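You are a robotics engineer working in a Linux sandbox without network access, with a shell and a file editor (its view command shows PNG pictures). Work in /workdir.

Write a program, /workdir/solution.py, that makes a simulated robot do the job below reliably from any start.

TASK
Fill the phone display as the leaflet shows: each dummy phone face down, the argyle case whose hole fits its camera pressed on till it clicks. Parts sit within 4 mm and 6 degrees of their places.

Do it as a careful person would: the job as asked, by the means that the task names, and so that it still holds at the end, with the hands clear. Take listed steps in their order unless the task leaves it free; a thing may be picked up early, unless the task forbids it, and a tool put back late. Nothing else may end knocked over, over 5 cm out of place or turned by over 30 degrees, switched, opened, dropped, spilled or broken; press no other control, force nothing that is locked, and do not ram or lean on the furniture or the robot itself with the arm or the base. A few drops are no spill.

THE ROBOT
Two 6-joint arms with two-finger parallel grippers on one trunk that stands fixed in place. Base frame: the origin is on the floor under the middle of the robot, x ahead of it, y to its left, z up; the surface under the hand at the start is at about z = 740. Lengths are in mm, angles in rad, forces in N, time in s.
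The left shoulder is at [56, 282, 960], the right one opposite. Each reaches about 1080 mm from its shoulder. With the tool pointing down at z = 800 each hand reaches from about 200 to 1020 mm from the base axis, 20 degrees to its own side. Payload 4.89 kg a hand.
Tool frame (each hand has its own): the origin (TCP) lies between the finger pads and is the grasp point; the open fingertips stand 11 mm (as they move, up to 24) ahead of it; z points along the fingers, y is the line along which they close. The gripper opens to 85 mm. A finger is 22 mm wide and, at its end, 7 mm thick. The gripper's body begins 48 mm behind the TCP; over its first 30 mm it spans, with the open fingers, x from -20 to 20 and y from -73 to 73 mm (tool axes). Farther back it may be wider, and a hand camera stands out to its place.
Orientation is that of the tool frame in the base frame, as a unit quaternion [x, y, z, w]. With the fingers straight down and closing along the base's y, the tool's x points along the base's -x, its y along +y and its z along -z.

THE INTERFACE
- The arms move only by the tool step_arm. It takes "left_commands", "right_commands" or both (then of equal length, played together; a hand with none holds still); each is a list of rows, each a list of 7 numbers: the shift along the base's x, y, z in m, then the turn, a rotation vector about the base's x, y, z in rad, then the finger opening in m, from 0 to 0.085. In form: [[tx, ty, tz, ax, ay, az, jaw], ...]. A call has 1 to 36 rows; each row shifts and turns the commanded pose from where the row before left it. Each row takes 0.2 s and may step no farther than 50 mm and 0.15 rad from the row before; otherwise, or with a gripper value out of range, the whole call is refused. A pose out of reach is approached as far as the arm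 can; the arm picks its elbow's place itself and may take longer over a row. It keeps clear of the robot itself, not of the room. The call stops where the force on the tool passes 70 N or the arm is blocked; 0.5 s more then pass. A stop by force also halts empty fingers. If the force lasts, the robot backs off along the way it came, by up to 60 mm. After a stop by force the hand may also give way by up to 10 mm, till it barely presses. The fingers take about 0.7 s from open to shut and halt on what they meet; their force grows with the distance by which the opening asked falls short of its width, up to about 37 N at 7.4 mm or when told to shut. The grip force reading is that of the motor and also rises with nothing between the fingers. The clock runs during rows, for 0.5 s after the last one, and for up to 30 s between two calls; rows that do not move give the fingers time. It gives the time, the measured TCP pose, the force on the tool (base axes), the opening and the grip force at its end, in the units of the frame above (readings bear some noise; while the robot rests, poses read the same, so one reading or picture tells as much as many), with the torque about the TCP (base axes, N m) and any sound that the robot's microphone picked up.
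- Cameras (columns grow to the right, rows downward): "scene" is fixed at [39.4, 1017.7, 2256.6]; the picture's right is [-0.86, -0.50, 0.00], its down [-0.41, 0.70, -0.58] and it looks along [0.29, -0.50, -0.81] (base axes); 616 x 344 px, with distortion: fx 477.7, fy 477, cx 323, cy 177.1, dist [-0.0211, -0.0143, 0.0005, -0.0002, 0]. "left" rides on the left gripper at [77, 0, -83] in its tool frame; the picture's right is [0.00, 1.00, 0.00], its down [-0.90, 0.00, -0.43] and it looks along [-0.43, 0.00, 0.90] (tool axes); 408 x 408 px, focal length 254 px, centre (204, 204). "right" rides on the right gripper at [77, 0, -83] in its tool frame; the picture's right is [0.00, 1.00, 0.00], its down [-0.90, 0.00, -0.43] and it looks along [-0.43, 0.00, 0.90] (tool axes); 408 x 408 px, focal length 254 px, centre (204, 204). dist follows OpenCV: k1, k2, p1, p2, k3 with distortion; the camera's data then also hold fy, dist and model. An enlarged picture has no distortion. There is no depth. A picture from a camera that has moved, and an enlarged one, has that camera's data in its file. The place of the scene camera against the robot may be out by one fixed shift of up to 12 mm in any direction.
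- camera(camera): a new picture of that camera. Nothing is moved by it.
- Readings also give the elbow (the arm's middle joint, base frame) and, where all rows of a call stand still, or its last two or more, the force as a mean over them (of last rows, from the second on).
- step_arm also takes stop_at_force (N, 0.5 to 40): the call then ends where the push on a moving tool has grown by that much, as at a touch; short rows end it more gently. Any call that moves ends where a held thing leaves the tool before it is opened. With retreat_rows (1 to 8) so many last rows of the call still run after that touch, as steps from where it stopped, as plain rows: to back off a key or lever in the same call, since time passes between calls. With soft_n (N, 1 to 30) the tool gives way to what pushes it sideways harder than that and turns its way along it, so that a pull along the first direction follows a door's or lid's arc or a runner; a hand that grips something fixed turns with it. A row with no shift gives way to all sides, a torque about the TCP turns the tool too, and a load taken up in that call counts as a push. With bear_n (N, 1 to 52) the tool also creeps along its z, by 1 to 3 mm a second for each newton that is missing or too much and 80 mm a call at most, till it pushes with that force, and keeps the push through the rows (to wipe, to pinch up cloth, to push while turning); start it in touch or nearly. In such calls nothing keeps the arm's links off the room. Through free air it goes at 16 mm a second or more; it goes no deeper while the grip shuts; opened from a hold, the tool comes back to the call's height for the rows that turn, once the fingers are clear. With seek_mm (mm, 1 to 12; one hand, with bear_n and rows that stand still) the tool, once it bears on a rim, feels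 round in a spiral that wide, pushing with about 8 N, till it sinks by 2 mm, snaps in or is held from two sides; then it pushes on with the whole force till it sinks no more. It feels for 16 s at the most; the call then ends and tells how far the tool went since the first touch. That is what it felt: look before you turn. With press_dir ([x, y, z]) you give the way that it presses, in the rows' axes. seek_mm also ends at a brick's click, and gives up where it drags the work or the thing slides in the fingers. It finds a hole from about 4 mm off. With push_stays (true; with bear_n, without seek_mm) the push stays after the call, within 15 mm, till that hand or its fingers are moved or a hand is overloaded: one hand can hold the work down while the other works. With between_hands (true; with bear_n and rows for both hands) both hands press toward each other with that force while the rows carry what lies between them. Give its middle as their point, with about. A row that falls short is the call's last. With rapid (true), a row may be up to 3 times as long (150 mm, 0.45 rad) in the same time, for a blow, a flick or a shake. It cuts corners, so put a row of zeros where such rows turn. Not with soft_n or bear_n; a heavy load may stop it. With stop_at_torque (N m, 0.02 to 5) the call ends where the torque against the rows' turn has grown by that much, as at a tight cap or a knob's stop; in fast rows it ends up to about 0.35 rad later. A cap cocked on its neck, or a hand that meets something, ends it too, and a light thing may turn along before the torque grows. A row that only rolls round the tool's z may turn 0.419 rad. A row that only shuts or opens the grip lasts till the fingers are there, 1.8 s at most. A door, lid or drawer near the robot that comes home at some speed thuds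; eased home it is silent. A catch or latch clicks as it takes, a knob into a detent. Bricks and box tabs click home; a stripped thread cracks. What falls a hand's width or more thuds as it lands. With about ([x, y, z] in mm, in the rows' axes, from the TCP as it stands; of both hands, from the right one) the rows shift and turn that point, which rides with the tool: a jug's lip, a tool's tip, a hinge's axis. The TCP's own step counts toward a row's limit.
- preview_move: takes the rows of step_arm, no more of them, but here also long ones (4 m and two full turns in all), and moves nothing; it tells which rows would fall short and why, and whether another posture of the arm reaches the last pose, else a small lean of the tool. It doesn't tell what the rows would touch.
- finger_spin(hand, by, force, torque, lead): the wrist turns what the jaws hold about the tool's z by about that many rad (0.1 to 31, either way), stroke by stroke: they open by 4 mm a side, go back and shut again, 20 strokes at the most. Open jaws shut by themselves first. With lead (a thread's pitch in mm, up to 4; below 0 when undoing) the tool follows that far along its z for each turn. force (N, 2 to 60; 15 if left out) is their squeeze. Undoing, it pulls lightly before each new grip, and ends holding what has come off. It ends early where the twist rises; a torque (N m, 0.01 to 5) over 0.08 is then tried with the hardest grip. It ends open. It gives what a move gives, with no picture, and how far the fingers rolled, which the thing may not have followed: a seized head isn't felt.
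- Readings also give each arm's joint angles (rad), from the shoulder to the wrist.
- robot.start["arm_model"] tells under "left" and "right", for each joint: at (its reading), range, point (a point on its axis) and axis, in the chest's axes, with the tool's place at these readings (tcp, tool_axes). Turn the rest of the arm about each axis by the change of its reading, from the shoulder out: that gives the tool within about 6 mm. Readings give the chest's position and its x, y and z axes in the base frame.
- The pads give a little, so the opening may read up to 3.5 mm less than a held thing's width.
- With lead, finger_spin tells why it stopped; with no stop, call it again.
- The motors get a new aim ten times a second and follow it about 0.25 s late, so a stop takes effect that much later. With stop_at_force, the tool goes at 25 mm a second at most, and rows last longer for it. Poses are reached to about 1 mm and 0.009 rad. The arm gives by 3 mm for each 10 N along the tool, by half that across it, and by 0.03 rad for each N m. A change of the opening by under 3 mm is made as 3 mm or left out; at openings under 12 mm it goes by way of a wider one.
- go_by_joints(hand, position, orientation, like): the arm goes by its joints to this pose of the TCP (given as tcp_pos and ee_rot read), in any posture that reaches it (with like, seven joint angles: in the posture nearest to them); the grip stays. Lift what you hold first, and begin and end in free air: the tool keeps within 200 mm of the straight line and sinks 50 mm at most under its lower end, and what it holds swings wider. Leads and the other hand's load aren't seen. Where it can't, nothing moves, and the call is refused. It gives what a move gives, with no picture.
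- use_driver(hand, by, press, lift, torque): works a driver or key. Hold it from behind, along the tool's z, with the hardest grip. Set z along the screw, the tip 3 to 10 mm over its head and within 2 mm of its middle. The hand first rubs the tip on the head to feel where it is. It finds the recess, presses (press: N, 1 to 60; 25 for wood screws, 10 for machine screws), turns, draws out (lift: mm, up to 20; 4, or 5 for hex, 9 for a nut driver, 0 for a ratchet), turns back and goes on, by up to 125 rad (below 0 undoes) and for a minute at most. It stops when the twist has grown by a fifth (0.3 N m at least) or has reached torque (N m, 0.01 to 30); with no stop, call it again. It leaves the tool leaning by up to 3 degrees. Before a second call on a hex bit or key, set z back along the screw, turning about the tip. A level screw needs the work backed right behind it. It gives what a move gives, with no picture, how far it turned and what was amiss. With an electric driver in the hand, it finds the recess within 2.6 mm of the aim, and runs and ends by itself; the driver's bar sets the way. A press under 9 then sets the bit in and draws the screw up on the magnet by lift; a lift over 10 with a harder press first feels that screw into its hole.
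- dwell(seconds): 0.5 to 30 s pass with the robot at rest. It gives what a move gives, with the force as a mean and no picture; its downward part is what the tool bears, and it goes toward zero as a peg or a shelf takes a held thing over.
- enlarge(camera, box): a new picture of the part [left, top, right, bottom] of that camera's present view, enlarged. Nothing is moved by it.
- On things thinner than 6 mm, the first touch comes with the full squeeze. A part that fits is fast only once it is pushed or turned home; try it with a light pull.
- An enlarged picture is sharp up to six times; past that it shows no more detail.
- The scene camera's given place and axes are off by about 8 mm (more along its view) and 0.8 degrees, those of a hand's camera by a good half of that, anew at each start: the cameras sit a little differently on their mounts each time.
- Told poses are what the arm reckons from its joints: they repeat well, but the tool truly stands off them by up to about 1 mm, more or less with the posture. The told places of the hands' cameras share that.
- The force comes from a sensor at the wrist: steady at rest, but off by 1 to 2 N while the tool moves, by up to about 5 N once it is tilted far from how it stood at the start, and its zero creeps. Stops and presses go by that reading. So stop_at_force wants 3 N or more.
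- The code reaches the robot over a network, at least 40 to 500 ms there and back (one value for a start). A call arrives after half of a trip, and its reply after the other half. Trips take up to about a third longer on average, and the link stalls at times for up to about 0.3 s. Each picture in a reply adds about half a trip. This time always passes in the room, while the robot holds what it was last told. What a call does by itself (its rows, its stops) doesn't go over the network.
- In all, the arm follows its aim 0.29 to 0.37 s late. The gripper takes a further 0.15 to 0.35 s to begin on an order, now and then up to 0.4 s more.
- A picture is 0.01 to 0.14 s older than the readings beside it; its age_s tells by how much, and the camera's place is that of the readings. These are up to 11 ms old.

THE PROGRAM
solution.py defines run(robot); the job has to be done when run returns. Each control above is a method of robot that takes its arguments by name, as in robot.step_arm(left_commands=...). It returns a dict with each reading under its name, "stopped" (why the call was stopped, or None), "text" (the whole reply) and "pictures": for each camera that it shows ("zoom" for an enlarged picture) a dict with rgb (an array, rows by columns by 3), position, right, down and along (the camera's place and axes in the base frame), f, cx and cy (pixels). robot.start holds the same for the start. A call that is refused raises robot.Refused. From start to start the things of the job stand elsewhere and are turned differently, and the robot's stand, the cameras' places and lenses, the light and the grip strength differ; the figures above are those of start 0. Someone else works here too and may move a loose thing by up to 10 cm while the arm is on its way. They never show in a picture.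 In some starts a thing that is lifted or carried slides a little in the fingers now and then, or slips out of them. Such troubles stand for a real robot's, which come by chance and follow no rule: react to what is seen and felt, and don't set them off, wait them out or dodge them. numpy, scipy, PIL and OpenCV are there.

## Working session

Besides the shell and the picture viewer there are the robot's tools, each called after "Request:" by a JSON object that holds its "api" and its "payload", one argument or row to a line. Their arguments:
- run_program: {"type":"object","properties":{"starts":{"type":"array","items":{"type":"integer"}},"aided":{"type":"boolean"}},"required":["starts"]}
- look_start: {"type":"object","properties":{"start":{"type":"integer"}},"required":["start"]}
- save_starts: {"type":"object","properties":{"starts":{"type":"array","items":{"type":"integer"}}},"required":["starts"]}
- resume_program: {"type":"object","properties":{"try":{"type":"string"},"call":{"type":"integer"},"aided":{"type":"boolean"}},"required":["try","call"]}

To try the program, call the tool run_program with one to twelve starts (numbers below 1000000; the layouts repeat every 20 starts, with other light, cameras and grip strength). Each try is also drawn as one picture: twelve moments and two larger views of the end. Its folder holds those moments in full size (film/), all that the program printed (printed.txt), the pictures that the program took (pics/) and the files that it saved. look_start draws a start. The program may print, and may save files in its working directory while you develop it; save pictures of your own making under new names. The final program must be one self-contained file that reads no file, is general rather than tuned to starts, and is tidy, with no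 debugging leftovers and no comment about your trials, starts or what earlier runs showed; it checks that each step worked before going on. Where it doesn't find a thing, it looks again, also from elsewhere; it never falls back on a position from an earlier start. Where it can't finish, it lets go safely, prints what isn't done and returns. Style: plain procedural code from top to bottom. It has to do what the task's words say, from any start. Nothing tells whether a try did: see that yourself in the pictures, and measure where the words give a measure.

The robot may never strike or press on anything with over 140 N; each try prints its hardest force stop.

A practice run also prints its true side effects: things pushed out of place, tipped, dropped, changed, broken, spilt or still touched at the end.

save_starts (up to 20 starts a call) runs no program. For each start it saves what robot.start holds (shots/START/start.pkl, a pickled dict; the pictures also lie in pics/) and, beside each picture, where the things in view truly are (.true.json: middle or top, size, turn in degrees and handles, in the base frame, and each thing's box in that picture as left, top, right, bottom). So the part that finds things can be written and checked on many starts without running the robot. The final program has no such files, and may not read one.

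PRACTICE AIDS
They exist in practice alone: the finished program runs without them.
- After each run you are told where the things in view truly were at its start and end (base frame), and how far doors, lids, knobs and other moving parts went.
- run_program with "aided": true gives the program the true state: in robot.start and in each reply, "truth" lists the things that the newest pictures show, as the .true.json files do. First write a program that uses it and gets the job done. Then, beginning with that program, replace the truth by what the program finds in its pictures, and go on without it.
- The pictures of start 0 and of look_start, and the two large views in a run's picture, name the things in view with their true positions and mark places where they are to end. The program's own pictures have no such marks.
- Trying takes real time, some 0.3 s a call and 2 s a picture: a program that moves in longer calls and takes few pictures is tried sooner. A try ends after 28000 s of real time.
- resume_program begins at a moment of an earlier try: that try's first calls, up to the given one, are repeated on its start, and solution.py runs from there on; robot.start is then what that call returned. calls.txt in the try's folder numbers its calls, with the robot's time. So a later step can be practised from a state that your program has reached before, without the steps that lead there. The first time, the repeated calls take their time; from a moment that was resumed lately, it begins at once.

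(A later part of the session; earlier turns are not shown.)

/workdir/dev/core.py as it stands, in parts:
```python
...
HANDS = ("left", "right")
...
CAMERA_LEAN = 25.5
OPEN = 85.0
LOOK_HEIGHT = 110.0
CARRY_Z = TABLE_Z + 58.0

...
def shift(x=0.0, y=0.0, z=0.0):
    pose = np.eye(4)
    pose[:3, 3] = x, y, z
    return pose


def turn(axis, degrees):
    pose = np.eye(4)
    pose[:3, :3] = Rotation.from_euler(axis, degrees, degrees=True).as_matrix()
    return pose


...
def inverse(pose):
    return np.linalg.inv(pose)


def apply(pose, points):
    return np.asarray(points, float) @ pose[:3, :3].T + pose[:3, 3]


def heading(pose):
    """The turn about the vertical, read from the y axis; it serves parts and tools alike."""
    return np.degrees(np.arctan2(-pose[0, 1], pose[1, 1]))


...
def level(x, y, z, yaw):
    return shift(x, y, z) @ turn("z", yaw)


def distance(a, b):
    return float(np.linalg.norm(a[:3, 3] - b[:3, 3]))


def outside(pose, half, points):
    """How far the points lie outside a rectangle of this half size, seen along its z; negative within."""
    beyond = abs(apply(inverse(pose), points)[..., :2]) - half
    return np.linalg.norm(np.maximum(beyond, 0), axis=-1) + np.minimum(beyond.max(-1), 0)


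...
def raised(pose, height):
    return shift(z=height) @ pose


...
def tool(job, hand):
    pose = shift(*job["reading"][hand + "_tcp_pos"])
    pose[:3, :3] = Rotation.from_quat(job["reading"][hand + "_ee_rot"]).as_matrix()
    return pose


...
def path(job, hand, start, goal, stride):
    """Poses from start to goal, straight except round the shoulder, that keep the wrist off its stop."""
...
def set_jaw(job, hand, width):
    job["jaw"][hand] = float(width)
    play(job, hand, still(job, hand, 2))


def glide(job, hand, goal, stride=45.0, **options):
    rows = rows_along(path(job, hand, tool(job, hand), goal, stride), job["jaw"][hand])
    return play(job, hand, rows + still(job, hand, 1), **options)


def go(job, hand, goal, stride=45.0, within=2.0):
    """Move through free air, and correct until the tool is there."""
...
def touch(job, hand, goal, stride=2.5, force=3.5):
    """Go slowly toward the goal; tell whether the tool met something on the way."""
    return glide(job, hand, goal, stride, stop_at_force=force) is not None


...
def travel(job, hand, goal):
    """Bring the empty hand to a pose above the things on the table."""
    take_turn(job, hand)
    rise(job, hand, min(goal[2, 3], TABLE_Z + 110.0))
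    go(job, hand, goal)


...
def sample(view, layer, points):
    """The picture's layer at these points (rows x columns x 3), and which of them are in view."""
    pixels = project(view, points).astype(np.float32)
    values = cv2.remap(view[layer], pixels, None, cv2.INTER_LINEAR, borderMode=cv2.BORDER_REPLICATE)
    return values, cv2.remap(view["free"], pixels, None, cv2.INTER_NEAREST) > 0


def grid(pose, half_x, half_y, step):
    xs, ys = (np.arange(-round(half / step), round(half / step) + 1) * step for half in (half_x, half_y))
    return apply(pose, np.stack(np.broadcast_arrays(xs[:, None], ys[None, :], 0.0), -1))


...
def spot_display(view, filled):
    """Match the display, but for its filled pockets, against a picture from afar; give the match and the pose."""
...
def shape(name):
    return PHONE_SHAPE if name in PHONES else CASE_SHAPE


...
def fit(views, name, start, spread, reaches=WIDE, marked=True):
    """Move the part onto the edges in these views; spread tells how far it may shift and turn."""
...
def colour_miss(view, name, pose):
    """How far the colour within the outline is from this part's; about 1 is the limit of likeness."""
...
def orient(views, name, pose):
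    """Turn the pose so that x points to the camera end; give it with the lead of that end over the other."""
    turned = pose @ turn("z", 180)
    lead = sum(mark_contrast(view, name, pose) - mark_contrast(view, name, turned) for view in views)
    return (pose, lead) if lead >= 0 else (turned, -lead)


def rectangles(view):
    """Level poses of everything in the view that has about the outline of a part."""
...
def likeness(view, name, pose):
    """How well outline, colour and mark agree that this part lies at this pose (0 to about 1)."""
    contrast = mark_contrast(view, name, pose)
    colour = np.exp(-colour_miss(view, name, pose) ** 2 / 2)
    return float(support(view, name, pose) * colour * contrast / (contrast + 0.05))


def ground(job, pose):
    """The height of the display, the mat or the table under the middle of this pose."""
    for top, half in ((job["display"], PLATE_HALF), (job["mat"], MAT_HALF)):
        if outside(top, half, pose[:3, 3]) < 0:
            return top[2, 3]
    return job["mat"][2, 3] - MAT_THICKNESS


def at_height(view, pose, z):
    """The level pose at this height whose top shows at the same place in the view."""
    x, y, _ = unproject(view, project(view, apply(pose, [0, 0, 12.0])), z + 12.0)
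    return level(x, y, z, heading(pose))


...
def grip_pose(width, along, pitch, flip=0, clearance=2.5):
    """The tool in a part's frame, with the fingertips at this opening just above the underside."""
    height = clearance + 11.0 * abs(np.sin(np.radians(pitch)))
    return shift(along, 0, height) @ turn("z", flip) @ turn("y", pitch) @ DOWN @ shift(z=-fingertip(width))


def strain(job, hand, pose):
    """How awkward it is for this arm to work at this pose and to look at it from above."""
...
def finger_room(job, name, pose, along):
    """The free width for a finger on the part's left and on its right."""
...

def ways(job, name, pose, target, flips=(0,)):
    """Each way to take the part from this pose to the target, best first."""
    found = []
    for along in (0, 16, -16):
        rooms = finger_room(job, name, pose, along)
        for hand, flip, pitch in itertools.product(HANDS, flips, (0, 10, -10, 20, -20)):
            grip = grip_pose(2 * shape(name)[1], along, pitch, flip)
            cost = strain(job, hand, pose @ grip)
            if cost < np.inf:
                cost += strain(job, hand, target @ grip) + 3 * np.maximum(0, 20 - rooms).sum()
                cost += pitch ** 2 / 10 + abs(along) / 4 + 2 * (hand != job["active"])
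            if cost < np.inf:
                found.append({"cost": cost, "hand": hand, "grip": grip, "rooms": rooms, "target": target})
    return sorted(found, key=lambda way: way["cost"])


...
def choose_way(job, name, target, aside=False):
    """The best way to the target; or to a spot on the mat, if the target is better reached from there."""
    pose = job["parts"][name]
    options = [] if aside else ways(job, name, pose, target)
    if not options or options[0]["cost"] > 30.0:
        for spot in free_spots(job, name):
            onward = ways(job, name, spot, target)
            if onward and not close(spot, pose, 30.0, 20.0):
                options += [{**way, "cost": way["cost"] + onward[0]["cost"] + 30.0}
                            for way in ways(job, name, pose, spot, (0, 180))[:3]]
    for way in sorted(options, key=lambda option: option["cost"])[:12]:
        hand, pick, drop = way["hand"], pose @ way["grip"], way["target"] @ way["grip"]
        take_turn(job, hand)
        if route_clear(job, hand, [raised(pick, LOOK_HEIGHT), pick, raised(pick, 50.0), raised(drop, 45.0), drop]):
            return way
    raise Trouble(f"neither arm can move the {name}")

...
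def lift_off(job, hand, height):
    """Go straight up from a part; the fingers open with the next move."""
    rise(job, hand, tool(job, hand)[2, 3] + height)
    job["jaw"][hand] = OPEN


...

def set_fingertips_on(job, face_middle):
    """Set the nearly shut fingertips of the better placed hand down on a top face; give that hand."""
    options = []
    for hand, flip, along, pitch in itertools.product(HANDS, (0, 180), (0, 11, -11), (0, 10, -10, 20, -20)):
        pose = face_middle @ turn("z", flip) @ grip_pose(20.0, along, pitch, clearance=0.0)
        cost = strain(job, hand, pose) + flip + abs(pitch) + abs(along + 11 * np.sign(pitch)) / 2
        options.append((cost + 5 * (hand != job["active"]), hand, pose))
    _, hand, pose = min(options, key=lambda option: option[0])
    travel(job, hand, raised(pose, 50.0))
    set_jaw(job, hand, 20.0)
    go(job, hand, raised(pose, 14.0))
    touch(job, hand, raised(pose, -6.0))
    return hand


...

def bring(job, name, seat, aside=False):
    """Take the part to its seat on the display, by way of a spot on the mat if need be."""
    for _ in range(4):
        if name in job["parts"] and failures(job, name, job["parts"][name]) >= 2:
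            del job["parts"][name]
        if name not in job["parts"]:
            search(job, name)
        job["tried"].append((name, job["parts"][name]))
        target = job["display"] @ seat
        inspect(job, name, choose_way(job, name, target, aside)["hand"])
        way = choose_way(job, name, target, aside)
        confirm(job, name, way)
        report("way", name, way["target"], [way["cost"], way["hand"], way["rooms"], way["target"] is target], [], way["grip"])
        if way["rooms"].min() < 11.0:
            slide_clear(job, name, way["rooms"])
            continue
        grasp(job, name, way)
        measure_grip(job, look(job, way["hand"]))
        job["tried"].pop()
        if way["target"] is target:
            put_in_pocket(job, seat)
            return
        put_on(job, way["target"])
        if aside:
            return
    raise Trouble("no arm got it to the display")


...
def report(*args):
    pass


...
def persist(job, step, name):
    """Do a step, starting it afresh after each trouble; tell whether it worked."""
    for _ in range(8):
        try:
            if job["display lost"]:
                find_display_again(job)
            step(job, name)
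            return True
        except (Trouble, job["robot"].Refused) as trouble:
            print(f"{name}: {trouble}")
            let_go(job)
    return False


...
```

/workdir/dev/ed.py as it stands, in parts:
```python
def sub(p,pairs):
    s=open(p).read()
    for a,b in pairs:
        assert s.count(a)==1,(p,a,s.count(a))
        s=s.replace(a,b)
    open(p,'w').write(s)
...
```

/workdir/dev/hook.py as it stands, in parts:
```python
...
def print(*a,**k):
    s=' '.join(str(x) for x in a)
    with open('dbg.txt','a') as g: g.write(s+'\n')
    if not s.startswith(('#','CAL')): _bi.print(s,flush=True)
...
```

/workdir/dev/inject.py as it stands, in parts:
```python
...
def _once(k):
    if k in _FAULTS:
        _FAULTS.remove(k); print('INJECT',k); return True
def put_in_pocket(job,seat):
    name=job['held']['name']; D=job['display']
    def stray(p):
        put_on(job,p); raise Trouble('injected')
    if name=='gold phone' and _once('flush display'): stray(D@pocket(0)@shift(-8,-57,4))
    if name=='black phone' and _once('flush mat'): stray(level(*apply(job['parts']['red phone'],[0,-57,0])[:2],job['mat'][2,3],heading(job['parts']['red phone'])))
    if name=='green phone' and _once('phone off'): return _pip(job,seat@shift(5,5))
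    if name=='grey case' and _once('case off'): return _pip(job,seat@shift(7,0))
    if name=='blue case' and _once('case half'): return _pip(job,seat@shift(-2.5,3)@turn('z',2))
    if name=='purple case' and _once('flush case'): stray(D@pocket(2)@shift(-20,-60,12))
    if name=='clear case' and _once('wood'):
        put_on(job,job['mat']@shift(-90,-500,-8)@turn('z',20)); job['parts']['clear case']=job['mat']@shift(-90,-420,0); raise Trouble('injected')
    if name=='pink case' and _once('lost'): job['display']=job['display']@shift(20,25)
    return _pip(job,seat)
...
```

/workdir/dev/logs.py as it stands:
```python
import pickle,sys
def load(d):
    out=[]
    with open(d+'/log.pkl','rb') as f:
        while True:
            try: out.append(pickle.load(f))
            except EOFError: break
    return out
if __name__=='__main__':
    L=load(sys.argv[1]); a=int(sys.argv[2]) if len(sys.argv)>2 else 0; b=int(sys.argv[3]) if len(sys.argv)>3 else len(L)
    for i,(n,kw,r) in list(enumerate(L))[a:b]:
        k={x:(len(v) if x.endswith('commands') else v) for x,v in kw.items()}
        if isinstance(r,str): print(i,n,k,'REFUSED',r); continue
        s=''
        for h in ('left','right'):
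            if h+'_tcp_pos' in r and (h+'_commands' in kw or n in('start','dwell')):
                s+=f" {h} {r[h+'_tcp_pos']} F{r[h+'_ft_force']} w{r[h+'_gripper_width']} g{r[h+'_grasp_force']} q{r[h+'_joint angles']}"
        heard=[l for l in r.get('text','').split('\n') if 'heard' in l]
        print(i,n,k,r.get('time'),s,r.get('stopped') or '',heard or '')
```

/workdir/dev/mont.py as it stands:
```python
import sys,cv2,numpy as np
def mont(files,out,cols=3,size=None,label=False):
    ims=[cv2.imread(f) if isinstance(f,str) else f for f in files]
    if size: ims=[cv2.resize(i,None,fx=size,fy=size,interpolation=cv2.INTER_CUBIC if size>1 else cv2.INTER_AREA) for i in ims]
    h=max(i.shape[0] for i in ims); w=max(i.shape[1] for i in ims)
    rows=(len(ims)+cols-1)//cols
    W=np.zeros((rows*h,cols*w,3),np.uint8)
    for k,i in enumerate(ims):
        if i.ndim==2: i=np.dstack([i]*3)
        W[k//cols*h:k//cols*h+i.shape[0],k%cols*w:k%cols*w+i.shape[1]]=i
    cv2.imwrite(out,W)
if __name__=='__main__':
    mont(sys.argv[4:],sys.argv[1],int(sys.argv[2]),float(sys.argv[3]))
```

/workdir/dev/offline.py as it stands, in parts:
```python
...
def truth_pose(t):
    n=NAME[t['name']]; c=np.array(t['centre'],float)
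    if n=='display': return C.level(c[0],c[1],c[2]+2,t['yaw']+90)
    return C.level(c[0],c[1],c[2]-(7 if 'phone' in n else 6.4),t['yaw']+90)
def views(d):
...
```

Request:
{"api": "run_program", "payload": {
  "starts": [26],
  "aided": true
}}

```text
start 26: the program ran to its end; ended at 3615 s after 1842 calls; force stops 0; side effects: none; picture: runs/023_start26/film.png
truly, at the start (base frame, mm): white dummy phone middle [403.0, 247.0, 755.0], turned -87.0 degrees; gold dummy phone middle [446.0, 566.0, 754.0], turned 22.0 degrees; black dummy phone middle [403.0, 161.0, 755.0], turned -92.0 degrees; green dummy phone middle [403.0, 419.0, 755.0], turned -93.0 degrees; red dummy phone middle [403.0, 333.0, 755.0], turned -89.0 degrees; small grey argyle case middle [403.0, -103.0, 754.0], turned -87.0 degrees; small blue argyle case middle [348.0, -320.0, 753.0], turned -44.0 degrees; small pink argyle case middle [403.0, 69.0, 754.0], turned -92.0 degrees; small purple argyle case middle [403.0, -189.0, 754.0], turned -91.0 degrees; small clear argyle case middle [371.0, -21.0, 754.0], turned 95.0 degrees; purple t-shirt middle [818.0, -468.0, 784.0], its own corners (two of the hem, then the upper outer ends) [[912.0, -460.0, 743.0], [808.0, -487.0, 742.0], [899.0, -339.0, 752.0], [887.0, -527.0, 741.0]], the middle of its top edge [708.0, -436.0, 744.0], 12% lying open; blue polishing cloth middle [759.0, 624.0, 758.0], its own corners [[699.0, 697.0, 749.0], [737.0, 615.0, 741.0], [746.0, 569.0, 744.0], [812.0, 704.0, 741.0]], 26% lying open; leaflet middle [790.0, 115.0, 873.0], turned -90.0 degrees; phone display middle [573.0, 115.0, 755.0], turned -90.0 degrees; phone work mat middle [495.0, 115.0, 744.0], turned -90.0 degrees
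truly, at the end (base frame, mm): black dummy phone middle [405.0, 275.0, 755.0], turned -89.0 degrees; green dummy phone middle [580.0, 30.0, 764.0], turned -90.0 degrees; red dummy phone middle [403.0, 334.0, 755.0], turned -89.0 degrees; small grey argyle case middle [580.0, 285.0, 764.0], turned -90.0 degrees; small blue argyle case middle [581.0, 200.0, 764.0], turned -90.0 degrees; small pink argyle case middle [403.0, 69.0, 754.0], turned -92.0 degrees; small purple argyle case middle [580.0, 30.0, 764.0], turned -90.0 degrees; small clear argyle case middle [371.0, -21.0, 754.0], turned 95.0 degrees
gold phone: it does not lie as it did
INJECT flush display
gold phone: injected
INJECT flush mat
black phone: injected
black phone: no arm got it to the display
black phone: no arm got it to the display
black phone: no arm got it to the display
black phone: no arm got it to the display
black phone: no arm got it to the display
black phone: no arm got it to the display
black phone: no arm got it to the display
INJECT phone off
green phone: it does not lie well in its pocket
red phone: no arm got it to the display
red phone: the red phone was not found
red phone: the red phone was not found
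red phone: the red phone was not found
red phone: the red phone was not found
red phone: the red phone was not found
red phone: the red phone was not found
red phone: the red phone was not found
INJECT case off
grey case: it does not lie well on its phone
INJECT case half
INJECT flush case
purple case: injected
Not done: black phone, red phone, pink case, clear case
CPU 590.2
```

```bash
cd /workdir; grep -v -E "survey|display +display|confirm" runs/023_start26/dbg.txt | sed -n '12,36p' | cut -c1-165; echo ...; grep -E "red phone" runs/023_start26/dbg.txt | head -12 | cut -c1-165;  grep -A12 "flush case" runs/023_start26/dbg.txt | cut -c1-165; python3 - <<'E'
import sys; sys.path.insert(0,'dev')
from logs import load
L=load('runs/023_start26'); k=0
for i,(n,kw,r) in enumerate(L):
    if kw.get('bear_n')==6 and k<4:
        k+=1; h='left' if 'left_commands' in kw else 'right'
        for j in (i-1,i):
            r=L[j][2]; print(j,r[h+'_tcp_pos'],r[h+'_ft_force'],r['stopped'] and r['stopped'][:60],[(t['name'][:5],t['centre']) for t in r['truth'] if t['name'][:4] in('gold','blac')])
E
```

```text
#96 inspect gold phone   (445.7 566.1 740.1) h109.3 s0.0 err(-22.3 -53.9 0.1) dh3.3 T0 rel(-1.1 0.8 5.9 2.9 6.5 2.4) 0.01 0.01 0.01 0.05
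#104 inspect gold phone   (467.1 619.6 739.7) h106.0 s0.2 err(-0.9 -0.3 -0.3) dh-0.0 T0 rel(-0.1 -0.0 0.1 0.7 -0.3 0.0) 0.54 0.46 0.56 4.14
#108 way     gold phone   (578.6 200.2 757.0) h-0.2 s0.0 rel(-0.0 0.0 22.6 0.0 180.0 0.0) 0.00 left [26. 26.] True
#114 grip    gold phone   (466.8 619.6 797.8) h105.9 s0.3 err(-1.2 -0.4 -1.2) dh-0.1 T0 rel(-0.3 0.2 -0.4 0.1 -0.1 0.1) 0.57 0.57 0.36 [0.26 0.63 0.52 0.64]
INJECT flush display
#117 laid    gold phone   (570.9 228.0 765.1) h-0.0 s0.2 rel(0.2 -0.2 4.1 -0.1 -0.1 0.1) True
gold phone: injected
#128 inspect gold phone   (570.1 228.7 760.6) h-0.2 s0.1 err(-0.9 0.7 -1.4) dh-0.2 T0 rel(-0.0 -0.1 -0.3 0.1 -0.2 -0.0) 0.69 0.62 0.58 4.66
#132 way     gold phone   (578.6 200.2 757.0) h-0.2 s0.0 rel(-0.0 0.0 22.6 0.0 180.0 0.0) 51.00 left [ 3. 26.] True
#138 slid    gold phone   (570.1 212.7 760.6) h-0.2 s0.1 [ 3. 26.] [0.0, 2.2, 5.0]
#147 inspect gold phone   (570.1 213.0 760.4) h-0.3 s0.1 err(-0.9 0.1 -1.6) dh-0.3 T0 rel(-0.1 -0.0 -0.2 0.2 0.2 -0.1) 0.67 0.60 0.56 4.73
#151 way     gold phone   (578.6 200.2 757.0) h-0.2 s0.0 rel(-0.0 0.0 22.6 0.0 180.0 0.0) 3.00 left [19. 26.] True
#157 grip    gold phone   (570.1 212.3 798.2) h-0.3 s0.1 err(-0.9 0.3 -1.8) dh-0.3 T0 rel(-0.5 0.8 0.3 0.2 0.2 0.0) 0.63 0.63 0.62 [0.59 0.71 0.63 0.71]
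#159 grip    gold phone   (578.4 199.9 797.9) h-0.3 s0.1 err(-0.6 0.9 -1.1) dh-0.3 T0 rel(-0.3 -0.0 0.2 0.2 0.1 -0.0) 0.67 0.67 0.66 [0.65 0.75 0.64 0.72]
#161 grip    gold phone   (579.0 200.3 768.1) h-0.3 s0.2 err(-0.9 0.2 -0.9) dh-0.3 T0 rel(0.3 0.0 0.3 0.0 0.1 0.1) 0.72 0.72 0.68 [0.79 0.73 0.65 0.72]
#163 laid    gold phone   (579.0 200.3 756.1) h-0.3 s0.2 rel(0.2 0.2 -0.8 -0.0 -0.1 -0.0) True
#168 pocket  gold phone   (578.8 200.5 756.2) h0.1 s0.0 err(-1.2 0.5 -0.8) dh0.1 T0 rel(0.2 0.3 -0.8 -0.0 0.0 0.2) 0.59 0.71 0.57 2.14
#176 inspect black phone  (401.8 161.8 746.6) h-2.3 s0.4 err(-1.2 0.8 -1.4) dh-0.3 T0 rel(0.1 0.2 0.0 0.2 0.5 -0.1) 0.60 0.58 0.60 2.40
#180 way     black phone  (578.4 115.2 757.0) h-0.2 s0.0 rel(-0.0 0.0 22.6 0.0 180.0 0.0) 0.00 left [26. 26.] True
#186 grip    black phone  (401.9 162.8 798.1) h-2.4 s0.4 err(-1.1 0.9 -0.9) dh-0.4 T0 rel(-0.0 0.6 -0.2 0.1 0.2 -0.0) 0.64 0.64 0.65 [0.6  0.79 0.7  0.77]
INJECT flush mat
#189 laid    black phone  (403.6 275.8 755.5) h1.1 s0.1 rel(0.6 -0.5 7.2 -0.1 -0.0 0.1) True
black phone: injected
#200 inspect black phone  (403.5 275.9 746.7) h0.7 s0.5 err(-1.6 1.0 -1.3) dh-0.3 T0 rel(0.1 -0.2 0.0 2.0 0.1 -0.3) 0.63 0.53 0.55 2.20
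#204 way     black phone  (578.4 115.2 757.0) h-0.2 s0.0 rel(-0.0 0.0 22.6 0.0 180.0 0.0) 42.00 left [ 6. 26.] True
...
#43 survey  red phone    (402.2 334.2 746.5) h0.5 s1.2 err(-0.8 1.3 -1.5) dh-0.5 T0 
#1052 inspect red phone    (402.2 334.4 747.1) h0.3 s0.1 err(-0.8 0.4 -0.9) dh-0.7 T0 rel(-0.1 -0.1 0.3 -0.1 -0.0 -0.1) 0.77 0.70 0.60 7.31
#1056 confirm red phone    (402.4 334.1 746.9) h0.3 s0.1 err(-0.6 0.1 -1.1) dh-0.7 T0 rel(0.2 -0.4 -0.2 -0.0 0.2 -0.0) 0.65 0.72 0.40 2.96
#1056 way     red phone    (578.4 -54.9 756.9) h-0.2 s0.0 rel(-0.0 0.0 22.6 0.0 180.0 0.0) 45.45 left [26.  5.] True
#1062 slid    red phone    (402.1 350.4 747.1) h0.3 s0.1 [26.  5.] [-0.7, -2.8, 7.0]
#1071 inspect red phone    (402.1 334.4 747.1) h0.3 s0.1 err(-0.9 0.4 -0.9) dh-0.7 T0 rel(-0.0 -0.1 0.3 -1.3 0.1 0.0) 0.76 0.70 0.56 7.21
#1075 confirm red phone    (402.5 334.4 747.0) h0.3 s0.1 err(-0.5 0.4 -1.0) dh-0.7 T0 rel(0.4 -0.0 -0.1 -0.0 0.2 0.0) 0.69 0.77 0.40 2.93
#1075 way     red phone    (578.4 -54.9 756.9) h-0.2 s0.0 rel(-0.0 0.0 22.6 0.0 180.0 0.0) 45.45 left [26.  5.] True
#1081 slid    red phone    (402.1 350.4 747.1) h0.3 s0.1 [26.  5.] [-0.5, -1.3, 4.2]
#1090 inspect red phone    (402.2 334.4 746.9) h0.3 s0.1 err(-0.8 0.4 -1.1) dh-0.7 T0 rel(0.1 -0.1 0.2 -1.2 0.3 -0.1) 0.76 0.69 0.62 7.23
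#1094 confirm red phone    (402.4 334.3 746.8) h0.3 s0.1 err(-0.5 0.3 -1.2) dh-0.7 T0 rel(0.2 -0.1 -0.1 -0.0 0.2 0.0) 0.68 0.75 0.40 2.97
#1094 way     red phone    (578.4 -54.9 756.9) h-0.2 s0.0 rel(-0.0 0.0 22.6 0.0 180.0 0.0) 45.45 left [26.  5.] True
INJECT flush case
#1765 laid    purple case  (559.0 56.2 768.3) h-0.3 s0.2 rel(-0.0 0.8 -0.5 -0.1 -0.1 -0.1) True
purple case: injected
#1776 inspect purple case  (558.5 57.7 765.0) h-1.6 s12.0 err(0.2 1.0 0.3) dh-0.6 T11 rel(-0.2 0.4 0.2 5.9 -0.2 0.0) 0.65 0.68 0.63 5.00
#1780 confirm purple case  (558.9 57.5 764.5) h-1.7 s12.0 err(0.6 0.9 -0.1) dh-0.7 T11 rel(0.4 -0.1 -0.5 0.0 0.0 -0.0) 0.72 0.79 0.36 1.81
#1780 way     purple case  (494.3 -184.4 748.2) h-0.2 s0.0 rel(-0.0 0.0 21.7 0.0 180.0 0.0) 32.04 right [26. 26.] False
#1786 grip    purple case  (558.4 57.6 797.3) h-1.4 s11.6 err(0.1 -0.1 -0.3) dh-0.4 T11 rel(-0.1 0.3 -0.7 0.1 -0.1 0.3) 0.86 0.86 0.76 [0.74 0.81 0.81 0.79]
#1789 laid    purple case  (494.6 -183.8 748.7) h-0.1 s0.2 rel(0.4 0.5 0.5 0.2 0.1 0.1) True
#1794 pocket  green phone  (580.0 30.5 756.6) h-0.1 s0.1 err(0.0 0.5 -0.4) dh-0.1 T0 rel(-0.2 0.1 -0.9 -0.0 0.1 0.1) 0.73 0.79 0.29 1.61
#1802 inspect purple case  (494.5 -183.7 747.8) h-0.3 s0.1 err(0.5 0.3 0.3) dh-0.3 T0 rel(-0.0 0.1 -0.4 -0.4 0.4 0.1) 0.67 0.65 0.60 3.37
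#1806 confirm purple case  (494.7 -183.7 747.5) h-0.3 s0.1 err(0.7 0.3 -0.0) dh-0.3 T0 rel(0.2 -0.0 -0.3 -0.0 -0.1 -0.0) 0.65 0.70 0.23 1.11
#1806 way     purple case  (580.1 30.5 757.6) h-0.1 s0.0 rel(-0.0 0.0 21.7 0.0 180.0 0.0) 0.00 right [26. 26.] True
#1812 grip    purple case  (494.4 -183.3 798.3) h-0.5 s0.1 err(0.4 0.7 -0.2) dh-0.5 T0 rel(0.0 0.7 -0.1 -0.0 0.2 -0.2) 0.80 0.80 0.72 [0.74 0.75 0.71 0.77]
137 [570.4, 228.8, 796.5] [-0.6, 0.5, 1.0] stopped in row 10 (left hand): the force on the tool changed [('gold ', [571.0, 228.0, 768.0]), ('black', [403.0, 161.0, 755.0])]
138 [570.9, 213.0, 796.7] [0.0, 2.2, 5.0] None [('gold ', [571.0, 213.0, 768.0]), ('black', [403.0, 161.0, 755.0])]
209 [403.8, 276.1, 783.2] [0.6, 0.0, 0.9] stopped in row 10 (left hand): the force on the tool changed [('gold ', [580.0, 200.0, 764.0]), ('black', [405.0, 275.0, 755.0])]
210 [403.2, 260.1, 783.1] [-0.7, 4.2, 6.8] None [('gold ', [580.0, 200.0, 764.0]), ('black', [405.0, 275.0, 755.0])]
228 [403.8, 276.1, 783.5] [0.1, 0.1, 1.4] stopped in row 10 (left hand): the force on the tool changed [('gold ', [580.0, 200.0, 764.0]), ('black', [405.0, 275.0, 755.0])]
229 [404.5, 260.1, 783.2] [-0.1, 2.4, 3.8] None [('gold ', [580.0, 200.0, 764.0]), ('black', [405.0, 275.0, 755.0])]
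247 [403.5, 276.1, 783.3] [0.0, 0.0, 1.4] stopped in row 9 (left hand): the force on the tool changed  [('gold ', [580.0, 200.0, 764.0]), ('black', [405.0, 275.0, 755.0])]
248 [403.3, 261.0, 783.2] [-0.4, 3.7, 7.0] None [('gold ', [580.0, 200.0, 764.0]), ('black', [405.0, 275.0, 755.0])]
```

```bash
cd /workdir; grep -n -B3 -m1 "was not found" runs/023_start26/dbg.txt | cut -c1-150; grep "inspect red" runs/023_start26/dbg.txt | cut -c1-110; python3 - <<'E'
import sys; sys.path.insert(0,'dev')
import offline as O, core as C, numpy as np, itertools
job,V,T=O.views('runs/023_start26')
job['mat']=job['display']@C.shift(C.MAT_X,0,-9)
S=[v for v in V if 1125<=v['call']<=1175]
print([(v['call'],v['hand']) for v in S])
for v in S[:8]:
    spots=C.grid(job['mat'],150,425,6.0); val,seen=C.sample(v,'tones',spots)
    for n,t in v['truth'].items(): seen&=C.outside(O.truth_pose(t),C.PLATE_HALF if n=='display' else (57,29),spots)>10
    if seen.sum()>40: v['tones']-=np.median(val[seen],0)
    outl=[C.at_height(v,p,C.ground(job,p)) for p in C.rectangles(v)]
    res=[]
    for name,st in itertools.product(C.PHONES+C.CASES,outl):
        if np.linalg.norm(st[:2,3]-[403,320])<70 and C.colour_miss(v,name,st)<1.3:
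            p,_=C.orient([v],name,C.fit([v],name,st,C.LYING,C.WIDE,marked=False)); q=C.likeness(v,name,p)
            if q>0.25: res.append((name,round(q,2),p[:2,3].round(0).tolist()))
    print(v['call'],res)
E
```

```text
214-#1153 confirm red phone    (402.5 334.4 746.8) h0.3 s0.1 err(-0.5 0.4 -1.2) dh-0.7 T0 rel(0.2 -0.1 -0.1 -0.0 0.2 0.0) 0.69 0.77 0.40 2.97
215-#1153 way     red phone    (578.4 -54.9 756.9) h-0.2 s0.0 rel(-0.0 0.0 22.6 0.0 180.0 0.0) 45.45 left [26.  5.] True
216-#1159 slid    red phone    (402.2 350.5 746.9) h0.3 s0.1 [26.  5.] [-0.2, -1.6, 4.6]
217:red phone: the red phone was not found
#1052 inspect red phone    (402.2 334.4 747.1) h0.3 s0.1 err(-0.8 0.4 -0.9) dh-0.7 T0 rel(-0.1 -0.1 0.3 -0.1 -
#1071 inspect red phone    (402.1 334.4 747.1) h0.3 s0.1 err(-0.9 0.4 -0.9) dh-0.7 T0 rel(-0.0 -0.1 0.3 -1.3 0
#1090 inspect red phone    (402.2 334.4 746.9) h0.3 s0.1 err(-0.8 0.4 -1.1) dh-0.7 T0 rel(0.1 -0.1 0.2 -1.2 0.
#1119 inspect red phone    (402.3 334.5 747.1) h0.3 s0.1 err(-0.7 0.5 -0.9) dh-0.7 T0 rel(0.3 0.0 0.3 -0.0 0.2
#1149 inspect red phone    (402.2 334.5 746.9) h0.3 s0.1 err(-0.8 0.5 -1.1) dh-0.7 T0 rel(-0.1 -0.1 0.3 -0.1 0
#1229 inspect red phone    (402.2 334.5 747.0) h0.3 s0.1 err(-0.8 0.5 -1.0) dh-0.7 T0 rel(0.1 0.1 0.4 -1.0 0.6
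#1309 inspect red phone    (402.2 334.6 747.0) h0.3 s0.1 err(-0.8 0.6 -1.0) dh-0.7 T0 rel(0.2 -0.1 0.5 -0.6 0.
#1389 inspect red phone    (402.2 334.3 747.0) h0.2 s0.2 err(-0.8 0.3 -1.0) dh-0.8 T0 rel(0.0 0.1 0.2 -0.1 0.4
#1438 inspect red phone    (402.3 334.5 746.8) h0.2 s0.1 err(-0.7 0.5 -1.2) dh-0.8 T0 rel(0.1 0.1 0.3 0.1 0.3 
#1498 inspect red phone    (402.3 334.5 747.0) h0.3 s0.2 err(-0.7 0.5 -1.0) dh-0.7 T0 rel(0.2 0.0 0.4 -0.0 0.5
[(1134, 'left'), (1136, 'left'), (1139, 'right'), (1141, 'right'), (1145, 'left'), (1147, 'left'), (1149, 'left'), (1153, 'left'), (1163, 'left'), (1165, 'left'), (1168, 'right'), (1170, 'right'), (1173, 'left'), (1175, 'left')]
1134 [('black phone', 0.52, [403.0, 275.0]), ('black phone', 0.33, [359.0, 305.0]), ('red phone', 0.66, [402.0, 333.0])]
1136 [('red phone', 0.73, [402.0, 334.0])]
1139 []
1141 []
1145 [('black phone', 0.53, [403.0, 275.0]), ('red phone', 0.77, [402.0, 334.0])]
1147 [('red phone', 0.7, [402.0, 334.0])]
1149 [('black phone', 0.61, [404.0, 276.0]), ('red phone', 0.63, [402.0, 335.0])]
1153 [('black phone', 0.3, [385.0, 284.0]), ('black phone', 0.3, [357.0, 305.0]), ('red phone', 0.75, [402.0, 334.0])]
```

```bash
cd /workdir; python3 - <<'E'
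import sys; sys.path.insert(0,'dev')
from ed import sub,between
s=open('src/7_handling.py').read()
i=s.index('def set_fingertips_on'); j=s.index('def bring(')
s=s[:i]+'''def set_fingertips_on(job, spot):
    """Lower the nearly shut fingers of the better placed hand onto a spot, or just past it; give that hand."""
    options = []
    for hand, flip, along, pitch in itertools.product(HANDS, (0, 180), (0, 11, -11), (0, 10, -10, 20, -20)):
        pose = spot @ turn("z", flip) @ grip_pose(20.0, along, pitch, clearance=0.0)
        cost = strain(job, hand, pose) + flip + abs(pitch) + abs(along + 11 * np.sign(pitch)) / 2
        options.append((cost + 5 * (hand != job["active"]), hand, pose))
    _, hand, pose = min(options, key=lambda option: option[0])
    travel(job, hand, raised(pose, 50.0))
    set_jaw(job, hand, 20.0)
    go(job, hand, raised(pose, 14.0))
    touch(job, hand, raised(pose, -6.0))
    return hand


def slide_clear(job, name, rooms):
    """Slide the part away from a neighbour that leaves no room for a finger.

    On the display it is drawn aside by its top. The mat grips too well for that: there it is pushed by an end.
    """
    pose = job["parts"][name]
    if ground(job, pose) > job["mat"][2, 3]:
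        moved = pose @ shift(y=16.0 if rooms[0] > rooms[1] else -16.0)
        hand = set_fingertips_on(job, pose @ shift(z=12.0))
        glide(job, hand, moved @ inverse(pose) @ tool(job, hand), 2.0, bear_n=6, press_dir=[0, 0, -1])
    else:
        sign = min((1, -1), key=lambda s: (finger_room(job, name, pose @ shift(38.0 * s), 36.0 * s).min() < 16.0,
                                           distance(pose @ shift(s), job["mat"])))
        moved = pose @ shift(38.0 * sign)
        hand = set_fingertips_on(job, pose @ shift(-sign * (shape(name)[0] + 20.0), 0.0, 10.0))
        touch(job, hand, pose @ shift(47.0 * sign) @ inverse(pose) @ tool(job, hand), 4.0, 6.0)
    job["parts"][name] = moved
    report("slid", name, job["parts"][name], [rooms, job["reading"][hand + "_ft_force"]], [])
    lift_off(job, hand, 40.0)


'''+s[j:]
open('src/7_handling.py','w').write(s)
sub('src/7_handling.py',[('way["rooms"].min() < 11.0','way["rooms"].min() < FINGER_ROOM')])
sub('src/1_head.py',[('OPEN = 85.0\n','OPEN = 85.0\nFINGER_ROOM = 11.0\n')])
sub('src/6_plans.py',[
('''def ways(job, name, pose, target, flips=(0,)):
    """Each way to take the part from this pose to the target, best first."""
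    found = []
    for along in (0, 16, -16):
''','''def ways(job, name, pose, target, on_mat=False):
    """Each way to take the part from this pose to the target, best first. A pocket allows fewer grips."""
    alongs, flips = ((0, 16, -16, 36, -36), (0, 180)) if on_mat else ((0, 16, -16), (0,))
    found = []
    for along in alongs:
'''),
('''                cost += pitch ** 2 / 10 + abs(along) / 4 + 2 * (hand != job["active"])
''','''                cost += pitch ** 2 / 10 + (along / 8) ** 2 + 2 * (hand != job["active"])
                cost += 100 * (rooms.min() < FINGER_ROOM)
'''),
('spot, (0, 180))[:3]]','spot, on_mat=True)[:3]]'),
])
sub('src/9_main.py',[('''    for _ in range(8):
        try:''','''    job["tried"].clear()
    for _ in range(8):
        try:''')])
sub('src/7_handling.py',[('        job["tried"].pop()\n','        job["tried"].clear()\n')])
sub('dev/inject.py',[("    if name=='green phone' and _once('phone off')","    if name=='grey case' and _once('flush mat case'): stray(level(*apply(job['parts']['purple case'],[6,61,0])[:2],job['mat'][2,3],heading(job['parts']['purple case'])))\n    if name=='green phone' and _once('phone off')")])
E
./build.sh; (cat dev/core.py; echo "FAULTS=['flush mat','flush mat case','wood','lost','deaf']"; cat dev/inject.py dev/hook.py dev/tail.py) > solution.py; python3 -m py_compile solution.py
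```

```text
(no output)
```

Request:
{"api": "run_program", "payload": {
  "starts": [28],
  "aided": true
}}

```text
start 28: the program ran to its end; ended at 1953 s after 1203 calls; force stops 0; side effects: none; picture: runs/024_start28/film.png
truly, at the start (base frame, mm): white dummy phone middle [403.0, 247.0, 755.0], turned -87.0 degrees; gold dummy phone middle [418.0, 594.0, 752.0], turned -151.0 degrees; black dummy phone middle [403.0, 161.0, 755.0], turned -92.0 degrees; green dummy phone middle [403.0, 419.0, 755.0], turned -93.0 degrees; red dummy phone middle [403.0, 333.0, 755.0], turned -89.0 degrees; small grey argyle case middle [403.0, -103.0, 754.0], turned -87.0 degrees; small blue argyle case middle [365.0, -297.0, 754.0], turned -167.0 degrees; small pink argyle case middle [403.0, 69.0, 754.0], turned -92.0 degrees; small purple argyle case middle [403.0, -189.0, 754.0], turned -91.0 degrees; small clear argyle case middle [403.0, -17.0, 754.0], turned -88.0 degrees; phone display middle [573.0, 115.0, 755.0], turned -90.0 degrees; phone work mat middle [495.0, 115.0, 744.0], turned -90.0 degrees; leaflet middle [790.0, 115.0, 873.0], turned -90.0 degrees
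truly, at the end (base frame, mm): black dummy phone middle [581.0, 115.0, 764.0], turned -90.0 degrees; green dummy phone middle [581.0, 30.0, 764.0], turned -90.0 degrees; red dummy phone middle [581.0, -56.0, 764.0], turned -90.0 degrees; small grey argyle case middle [581.0, 285.0, 764.0], turned -90.0 degrees; small blue argyle case middle [581.0, 200.0, 764.0], turned -90.0 degrees; small pink argyle case middle [403.0, 69.0, 754.0], turned -92.0 degrees; small purple argyle case middle [403.0, -189.0, 754.0], turned -91.0 degrees; small clear argyle case middle [403.0, -17.0, 754.0], turned -88.0 degrees
white phone: the left arm was stopped: stopped in row 7 (left hand): the held thing left the tool; the commanded pose is now the measured one
INJECT flush mat
black phone: injected
black phone: no arm got it to the display
INJECT flush mat case
grey case: injected
INJECT lost
pink case: the display is not where it was
pink case: the display was not found
pink case: the display was not found
pink case: the display was not found
pink case: the display was not found
pink case: the display was not found
pink case: the display was not found
pink case: the display was not found
purple case: the display was not found
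purple case: the display was not found
purple case: the display was not found
purple case: the display was not found
purple case: the display was not found
purple case: the display was not found
purple case: the display was not found
purple case: the display was not found
clear case: the display was not found
clear case: the display was not found
clear case: the display was not found
clear case: the display was not found
clear case: the display was not found
clear case: the display was not found
clear case: the display was not found
clear case: the display was not found
grey case: the display was not found
grey case: the display was not found
grey case: the display was not found
grey case: the display was not found
grey case: the display was not found
grey case: the display was not found
grey case: the display was not found
grey case: the display was not found
blue case: the display was not found
blue case: the display was not found
blue case: the display was not found
blue case: the display was not found
blue case: the display was not found
blue case: the display was not found
blue case: the display was not found
blue case: the display was not found
Not done: pink case, purple case, clear case
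CPU 546.2
```

```bash
cd /workdir; grep -v -E "survey|display +display|confirm|grip  " runs/024_start28/dbg.txt | awk '/INJECT/{n=9} n>0{print; n--}' | cut -c1-160
```

```text
INJECT flush mat
#153 laid    black phone  (404.8 275.8 756.4) h1.3 s0.3 rel(-0.0 -0.5 7.4 -0.2 0.2 0.3) True
black phone: injected
#164 inspect black phone  (405.4 275.6 747.5) h0.8 s0.3 err(0.3 0.6 -0.5) dh-0.2 T0 rel(0.0 0.0 0.3 0.4 -1.6 0.2) 0.68 0.63 0.61 2.31
#168 way     black phone  (580.6 115.3 757.7) h-0.1 s0.0 rel(-0.0 0.0 22.6 0.0 180.0 0.0) 142.00 left [ 6. 26.] True
#174 slid    black phone  (443.4 276.1 747.6) h0.8 s0.3 [ 6. 26.] [-0.6, -0.3, 1.0]
#183 inspect black phone  (408.1 275.7 747.4) h1.0 s0.5 err(1.0 0.7 -0.6) dh0.0 T0 rel(-0.1 -0.1 -0.1 0.5 -0.7 0.1) 0.67 0.62 0.61 2.21
#187 way     black phone  (580.6 115.3 757.7) h-0.1 s0.0 rel(-0.0 0.0 22.6 0.0 180.0 0.0) 142.00 left [ 6. 26.] True
#193 slid    black phone  (446.1 276.4 747.5) h1.0 s0.5 [ 6. 26.] [0.0, 0.6, 1.2]
INJECT flush mat case
#380 laid    grey case    (410.9 -128.6 758.8) h-1.2 s0.3 rel(0.4 -0.8 9.8 -0.1 0.3 -0.3) True
grey case: injected
#386 pocket  white phone  (581.8 285.4 757.4) h-0.1 s0.0 err(0.8 0.4 0.4) dh-0.1 T0 rel(0.0 0.1 -0.5 -0.0 -0.0 0.2) 0.54 0.57 0.20 1.45
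#394 inspect grey case    (410.6 -128.0 747.6) h-1.0 s0.1 err(0.6 0.0 0.1) dh0.0 T0 rel(0.3 -0.8 1.2 -0.3 3.5 1.2) 0.32 0.59 0.43 0.98
#398 way     grey case    (581.8 285.4 757.9) h-0.1 s0.0 rel(-0.0 0.0 21.7 0.0 180.0 0.0) 152.65 left [26.  4.] True
#405 slid    grey case    (448.6 -128.6 747.6) h-1.0 s0.1 [26.  4.] [0.0, -0.1, -0.1]
#414 inspect grey case    (443.6 -129.1 748.2) h-0.6 s0.2 err(0.6 -0.1 0.7) dh-0.6 T0 rel(0.1 -0.6 0.1 -0.1 1.4 1.3) 0.49 0.63 0.48 1.19
#418 way     grey case    (569.4 -185.7 749.0) h-0.1 s0.0 rel(36.0 0.0 21.7 0.0 180.0 0.0) 54.67 right [26. 26.] False
INJECT lost
pink case: the display is not where it was
#535 laid    pink case    (403.9 69.6 748.1) h-2.1 s0.4 rel(-0.1 0.1 0.2 -0.3 0.1 0.0) True
pink case: the display was not found
pink case: the display was not found
pink case: the display was not found
pink case: the display was not found
pink case: the display was not found
pink case: the display was not found
```

```bash
cd /workdir; python3 dev/logs.py runs/024_start28 169 176 | cut -c1-110;  python3 dev/logs.py runs/024_start28 404 406 | cut -c1-110; grep -E "slid|way     black" runs/024_start28/dbg.txt | cut -c1-140; python3 - <<'E'
import sys; sys.path.insert(0,'dev')
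import offline as O, core as C, numpy as np, itertools,cv2
from mont import mont
from logs import load
L=load('runs/024_start28')
for i in (173,174): print(L[i][2]['stopped'],[(t['name'][:5],t['centre']) for t in L[i][2]['truth'] if 'black' in t['name']])
job,V,T=O.views('runs/024_start28')
S=[v for v in V if 536<=v['call']<=565][:8]
for v in S:
    s,p=C.spot_display(v,set(range(5))); print(v['call'],v['hand'],round(s,2),p[:3,3].round(0),round(C.heading(p),1))
mont([np.clip(v['rgb'],0,255).astype(np.uint8)[...,::-1] for v in S[:2]],'/tmp/m.png',2)
E
```

```text
169 step_arm {'left_commands': 2} 267.0  left [405.0, 275.6, 831.7] F[0.0, 0.1, 0.4] w85.1 g0.1 q[0.028, 0.023
170 step_arm {'left_commands': 3} 268.3  left [330.4, 274.0, 830.8] F[0.4, 0.6, 0.4] w85.1 g0.0 q[0.038, -0.16
171 step_arm {'left_commands': 2} 270.2  left [330.6, 274.0, 830.8] F[0.3, 0.9, 0.2] w19.5 g0.2 q[0.038, -0.16
172 step_arm {'left_commands': 2} 271.4  left [330.1, 274.7, 795.8] F[-0.3, 0.5, 0.9] w19.5 g0.2 q[0.037, -0.0
173 step_arm {'left_commands': 12, 'stop_at_force': 3.5} 274.5  left [330.2, 274.7, 775.7] F[-0.1, -0.4, 1.0] 
174 step_arm {'left_commands': 15, 'stop_at_force': 6.0} 276.2  left [339.5, 274.9, 775.5] F[-0.6, -0.3, 1.0] 
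175 step_arm {'left_commands': 3} 277.5  left [338.9, 274.7, 816.0] F[0.1, 0.6, 1.1] w19.5 g0.1 q[0.038, -0.08
404 step_arm {'right_commands': 12, 'stop_at_force': 3.5} 608.7  right [334.1, -126.3, 775.6] F[0.2, -0.2, 0.2
405 step_arm {'right_commands': 15, 'stop_at_force': 6.0} 612.0  right [374.8, -127.4, 776.2] F[0.0, -0.1, -0.
#144 way     black phone  (580.6 115.3 757.7) h-0.1 s0.0 rel(-0.0 0.0 22.6 0.0 180.0 0.0) 0.00 left [26. 26.] True
#168 way     black phone  (580.6 115.3 757.7) h-0.1 s0.0 rel(-0.0 0.0 22.6 0.0 180.0 0.0) 142.00 left [ 6. 26.] True
#174 slid    black phone  (443.4 276.1 747.6) h0.8 s0.3 [ 6. 26.] [-0.6, -0.3, 1.0]
#187 way     black phone  (580.6 115.3 757.7) h-0.1 s0.0 rel(-0.0 0.0 22.6 0.0 180.0 0.0) 142.00 left [ 6. 26.] True
#193 slid    black phone  (446.1 276.4 747.5) h1.0 s0.5 [ 6. 26.] [0.0, 0.6, 1.2]
#206 way     black phone  (580.6 115.3 757.7) h-0.1 s0.0 rel(-0.0 0.0 22.6 0.0 180.0 0.0) 142.00 left [ 6. 26.] True
#212 slid    black phone  (450.4 276.3 747.3) h1.0 s0.3 [ 6. 26.] [-0.2, 0.2, -0.2]
#235 way     black phone  (580.6 115.3 757.7) h-0.1 s0.0 rel(-0.0 0.0 22.6 0.0 180.0 0.0) 142.00 left [ 6. 26.] True
#241 slid    black phone  (470.7 276.8 747.2) h0.9 s0.3 [ 6. 26.] [-0.1, 0.2, 0.6]
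#255 way     black phone  (570.9 414.3 749.0) h-0.1 s0.0 rel(36.0 0.0 22.6 0.0 180.0 0.0) 50.25 left [26. 26.] False
#278 way     black phone  (580.6 115.3 757.7) h-0.1 s0.0 rel(-0.0 0.0 22.6 0.0 180.0 0.0) 0.00 left [26. 26.] True
#405 slid    grey case    (448.6 -128.6 747.6) h-1.0 s0.1 [26.  4.] [0.0, -0.1, -0.1]
None [('black', [405.0, 275.0, 755.0])]
stopped in row 5 (left hand): the force on the tool changed by as much as was asked; the commanded pose now lies on the row's line, as far along as the tool got [('black', [407.0, 275.0, 755.0])]
542 left 0.21 [982. 683. 757.] 6.0
544 right 0.24 [ 994. -261.  757.] -0.0
546 left 0.24 [986. 679. 757.] 6.0
548 right 0.23 [ 994. -269.  757.] -0.0
550 left 0.26 [350.  77. 757.] -0.0
552 right 0.25 [ 994. -253.  757.] -0.0
554 left 0.27 [350.  69. 757.] -0.0
556 right 0.27 [ 352. -452.  757.] 2.0
```

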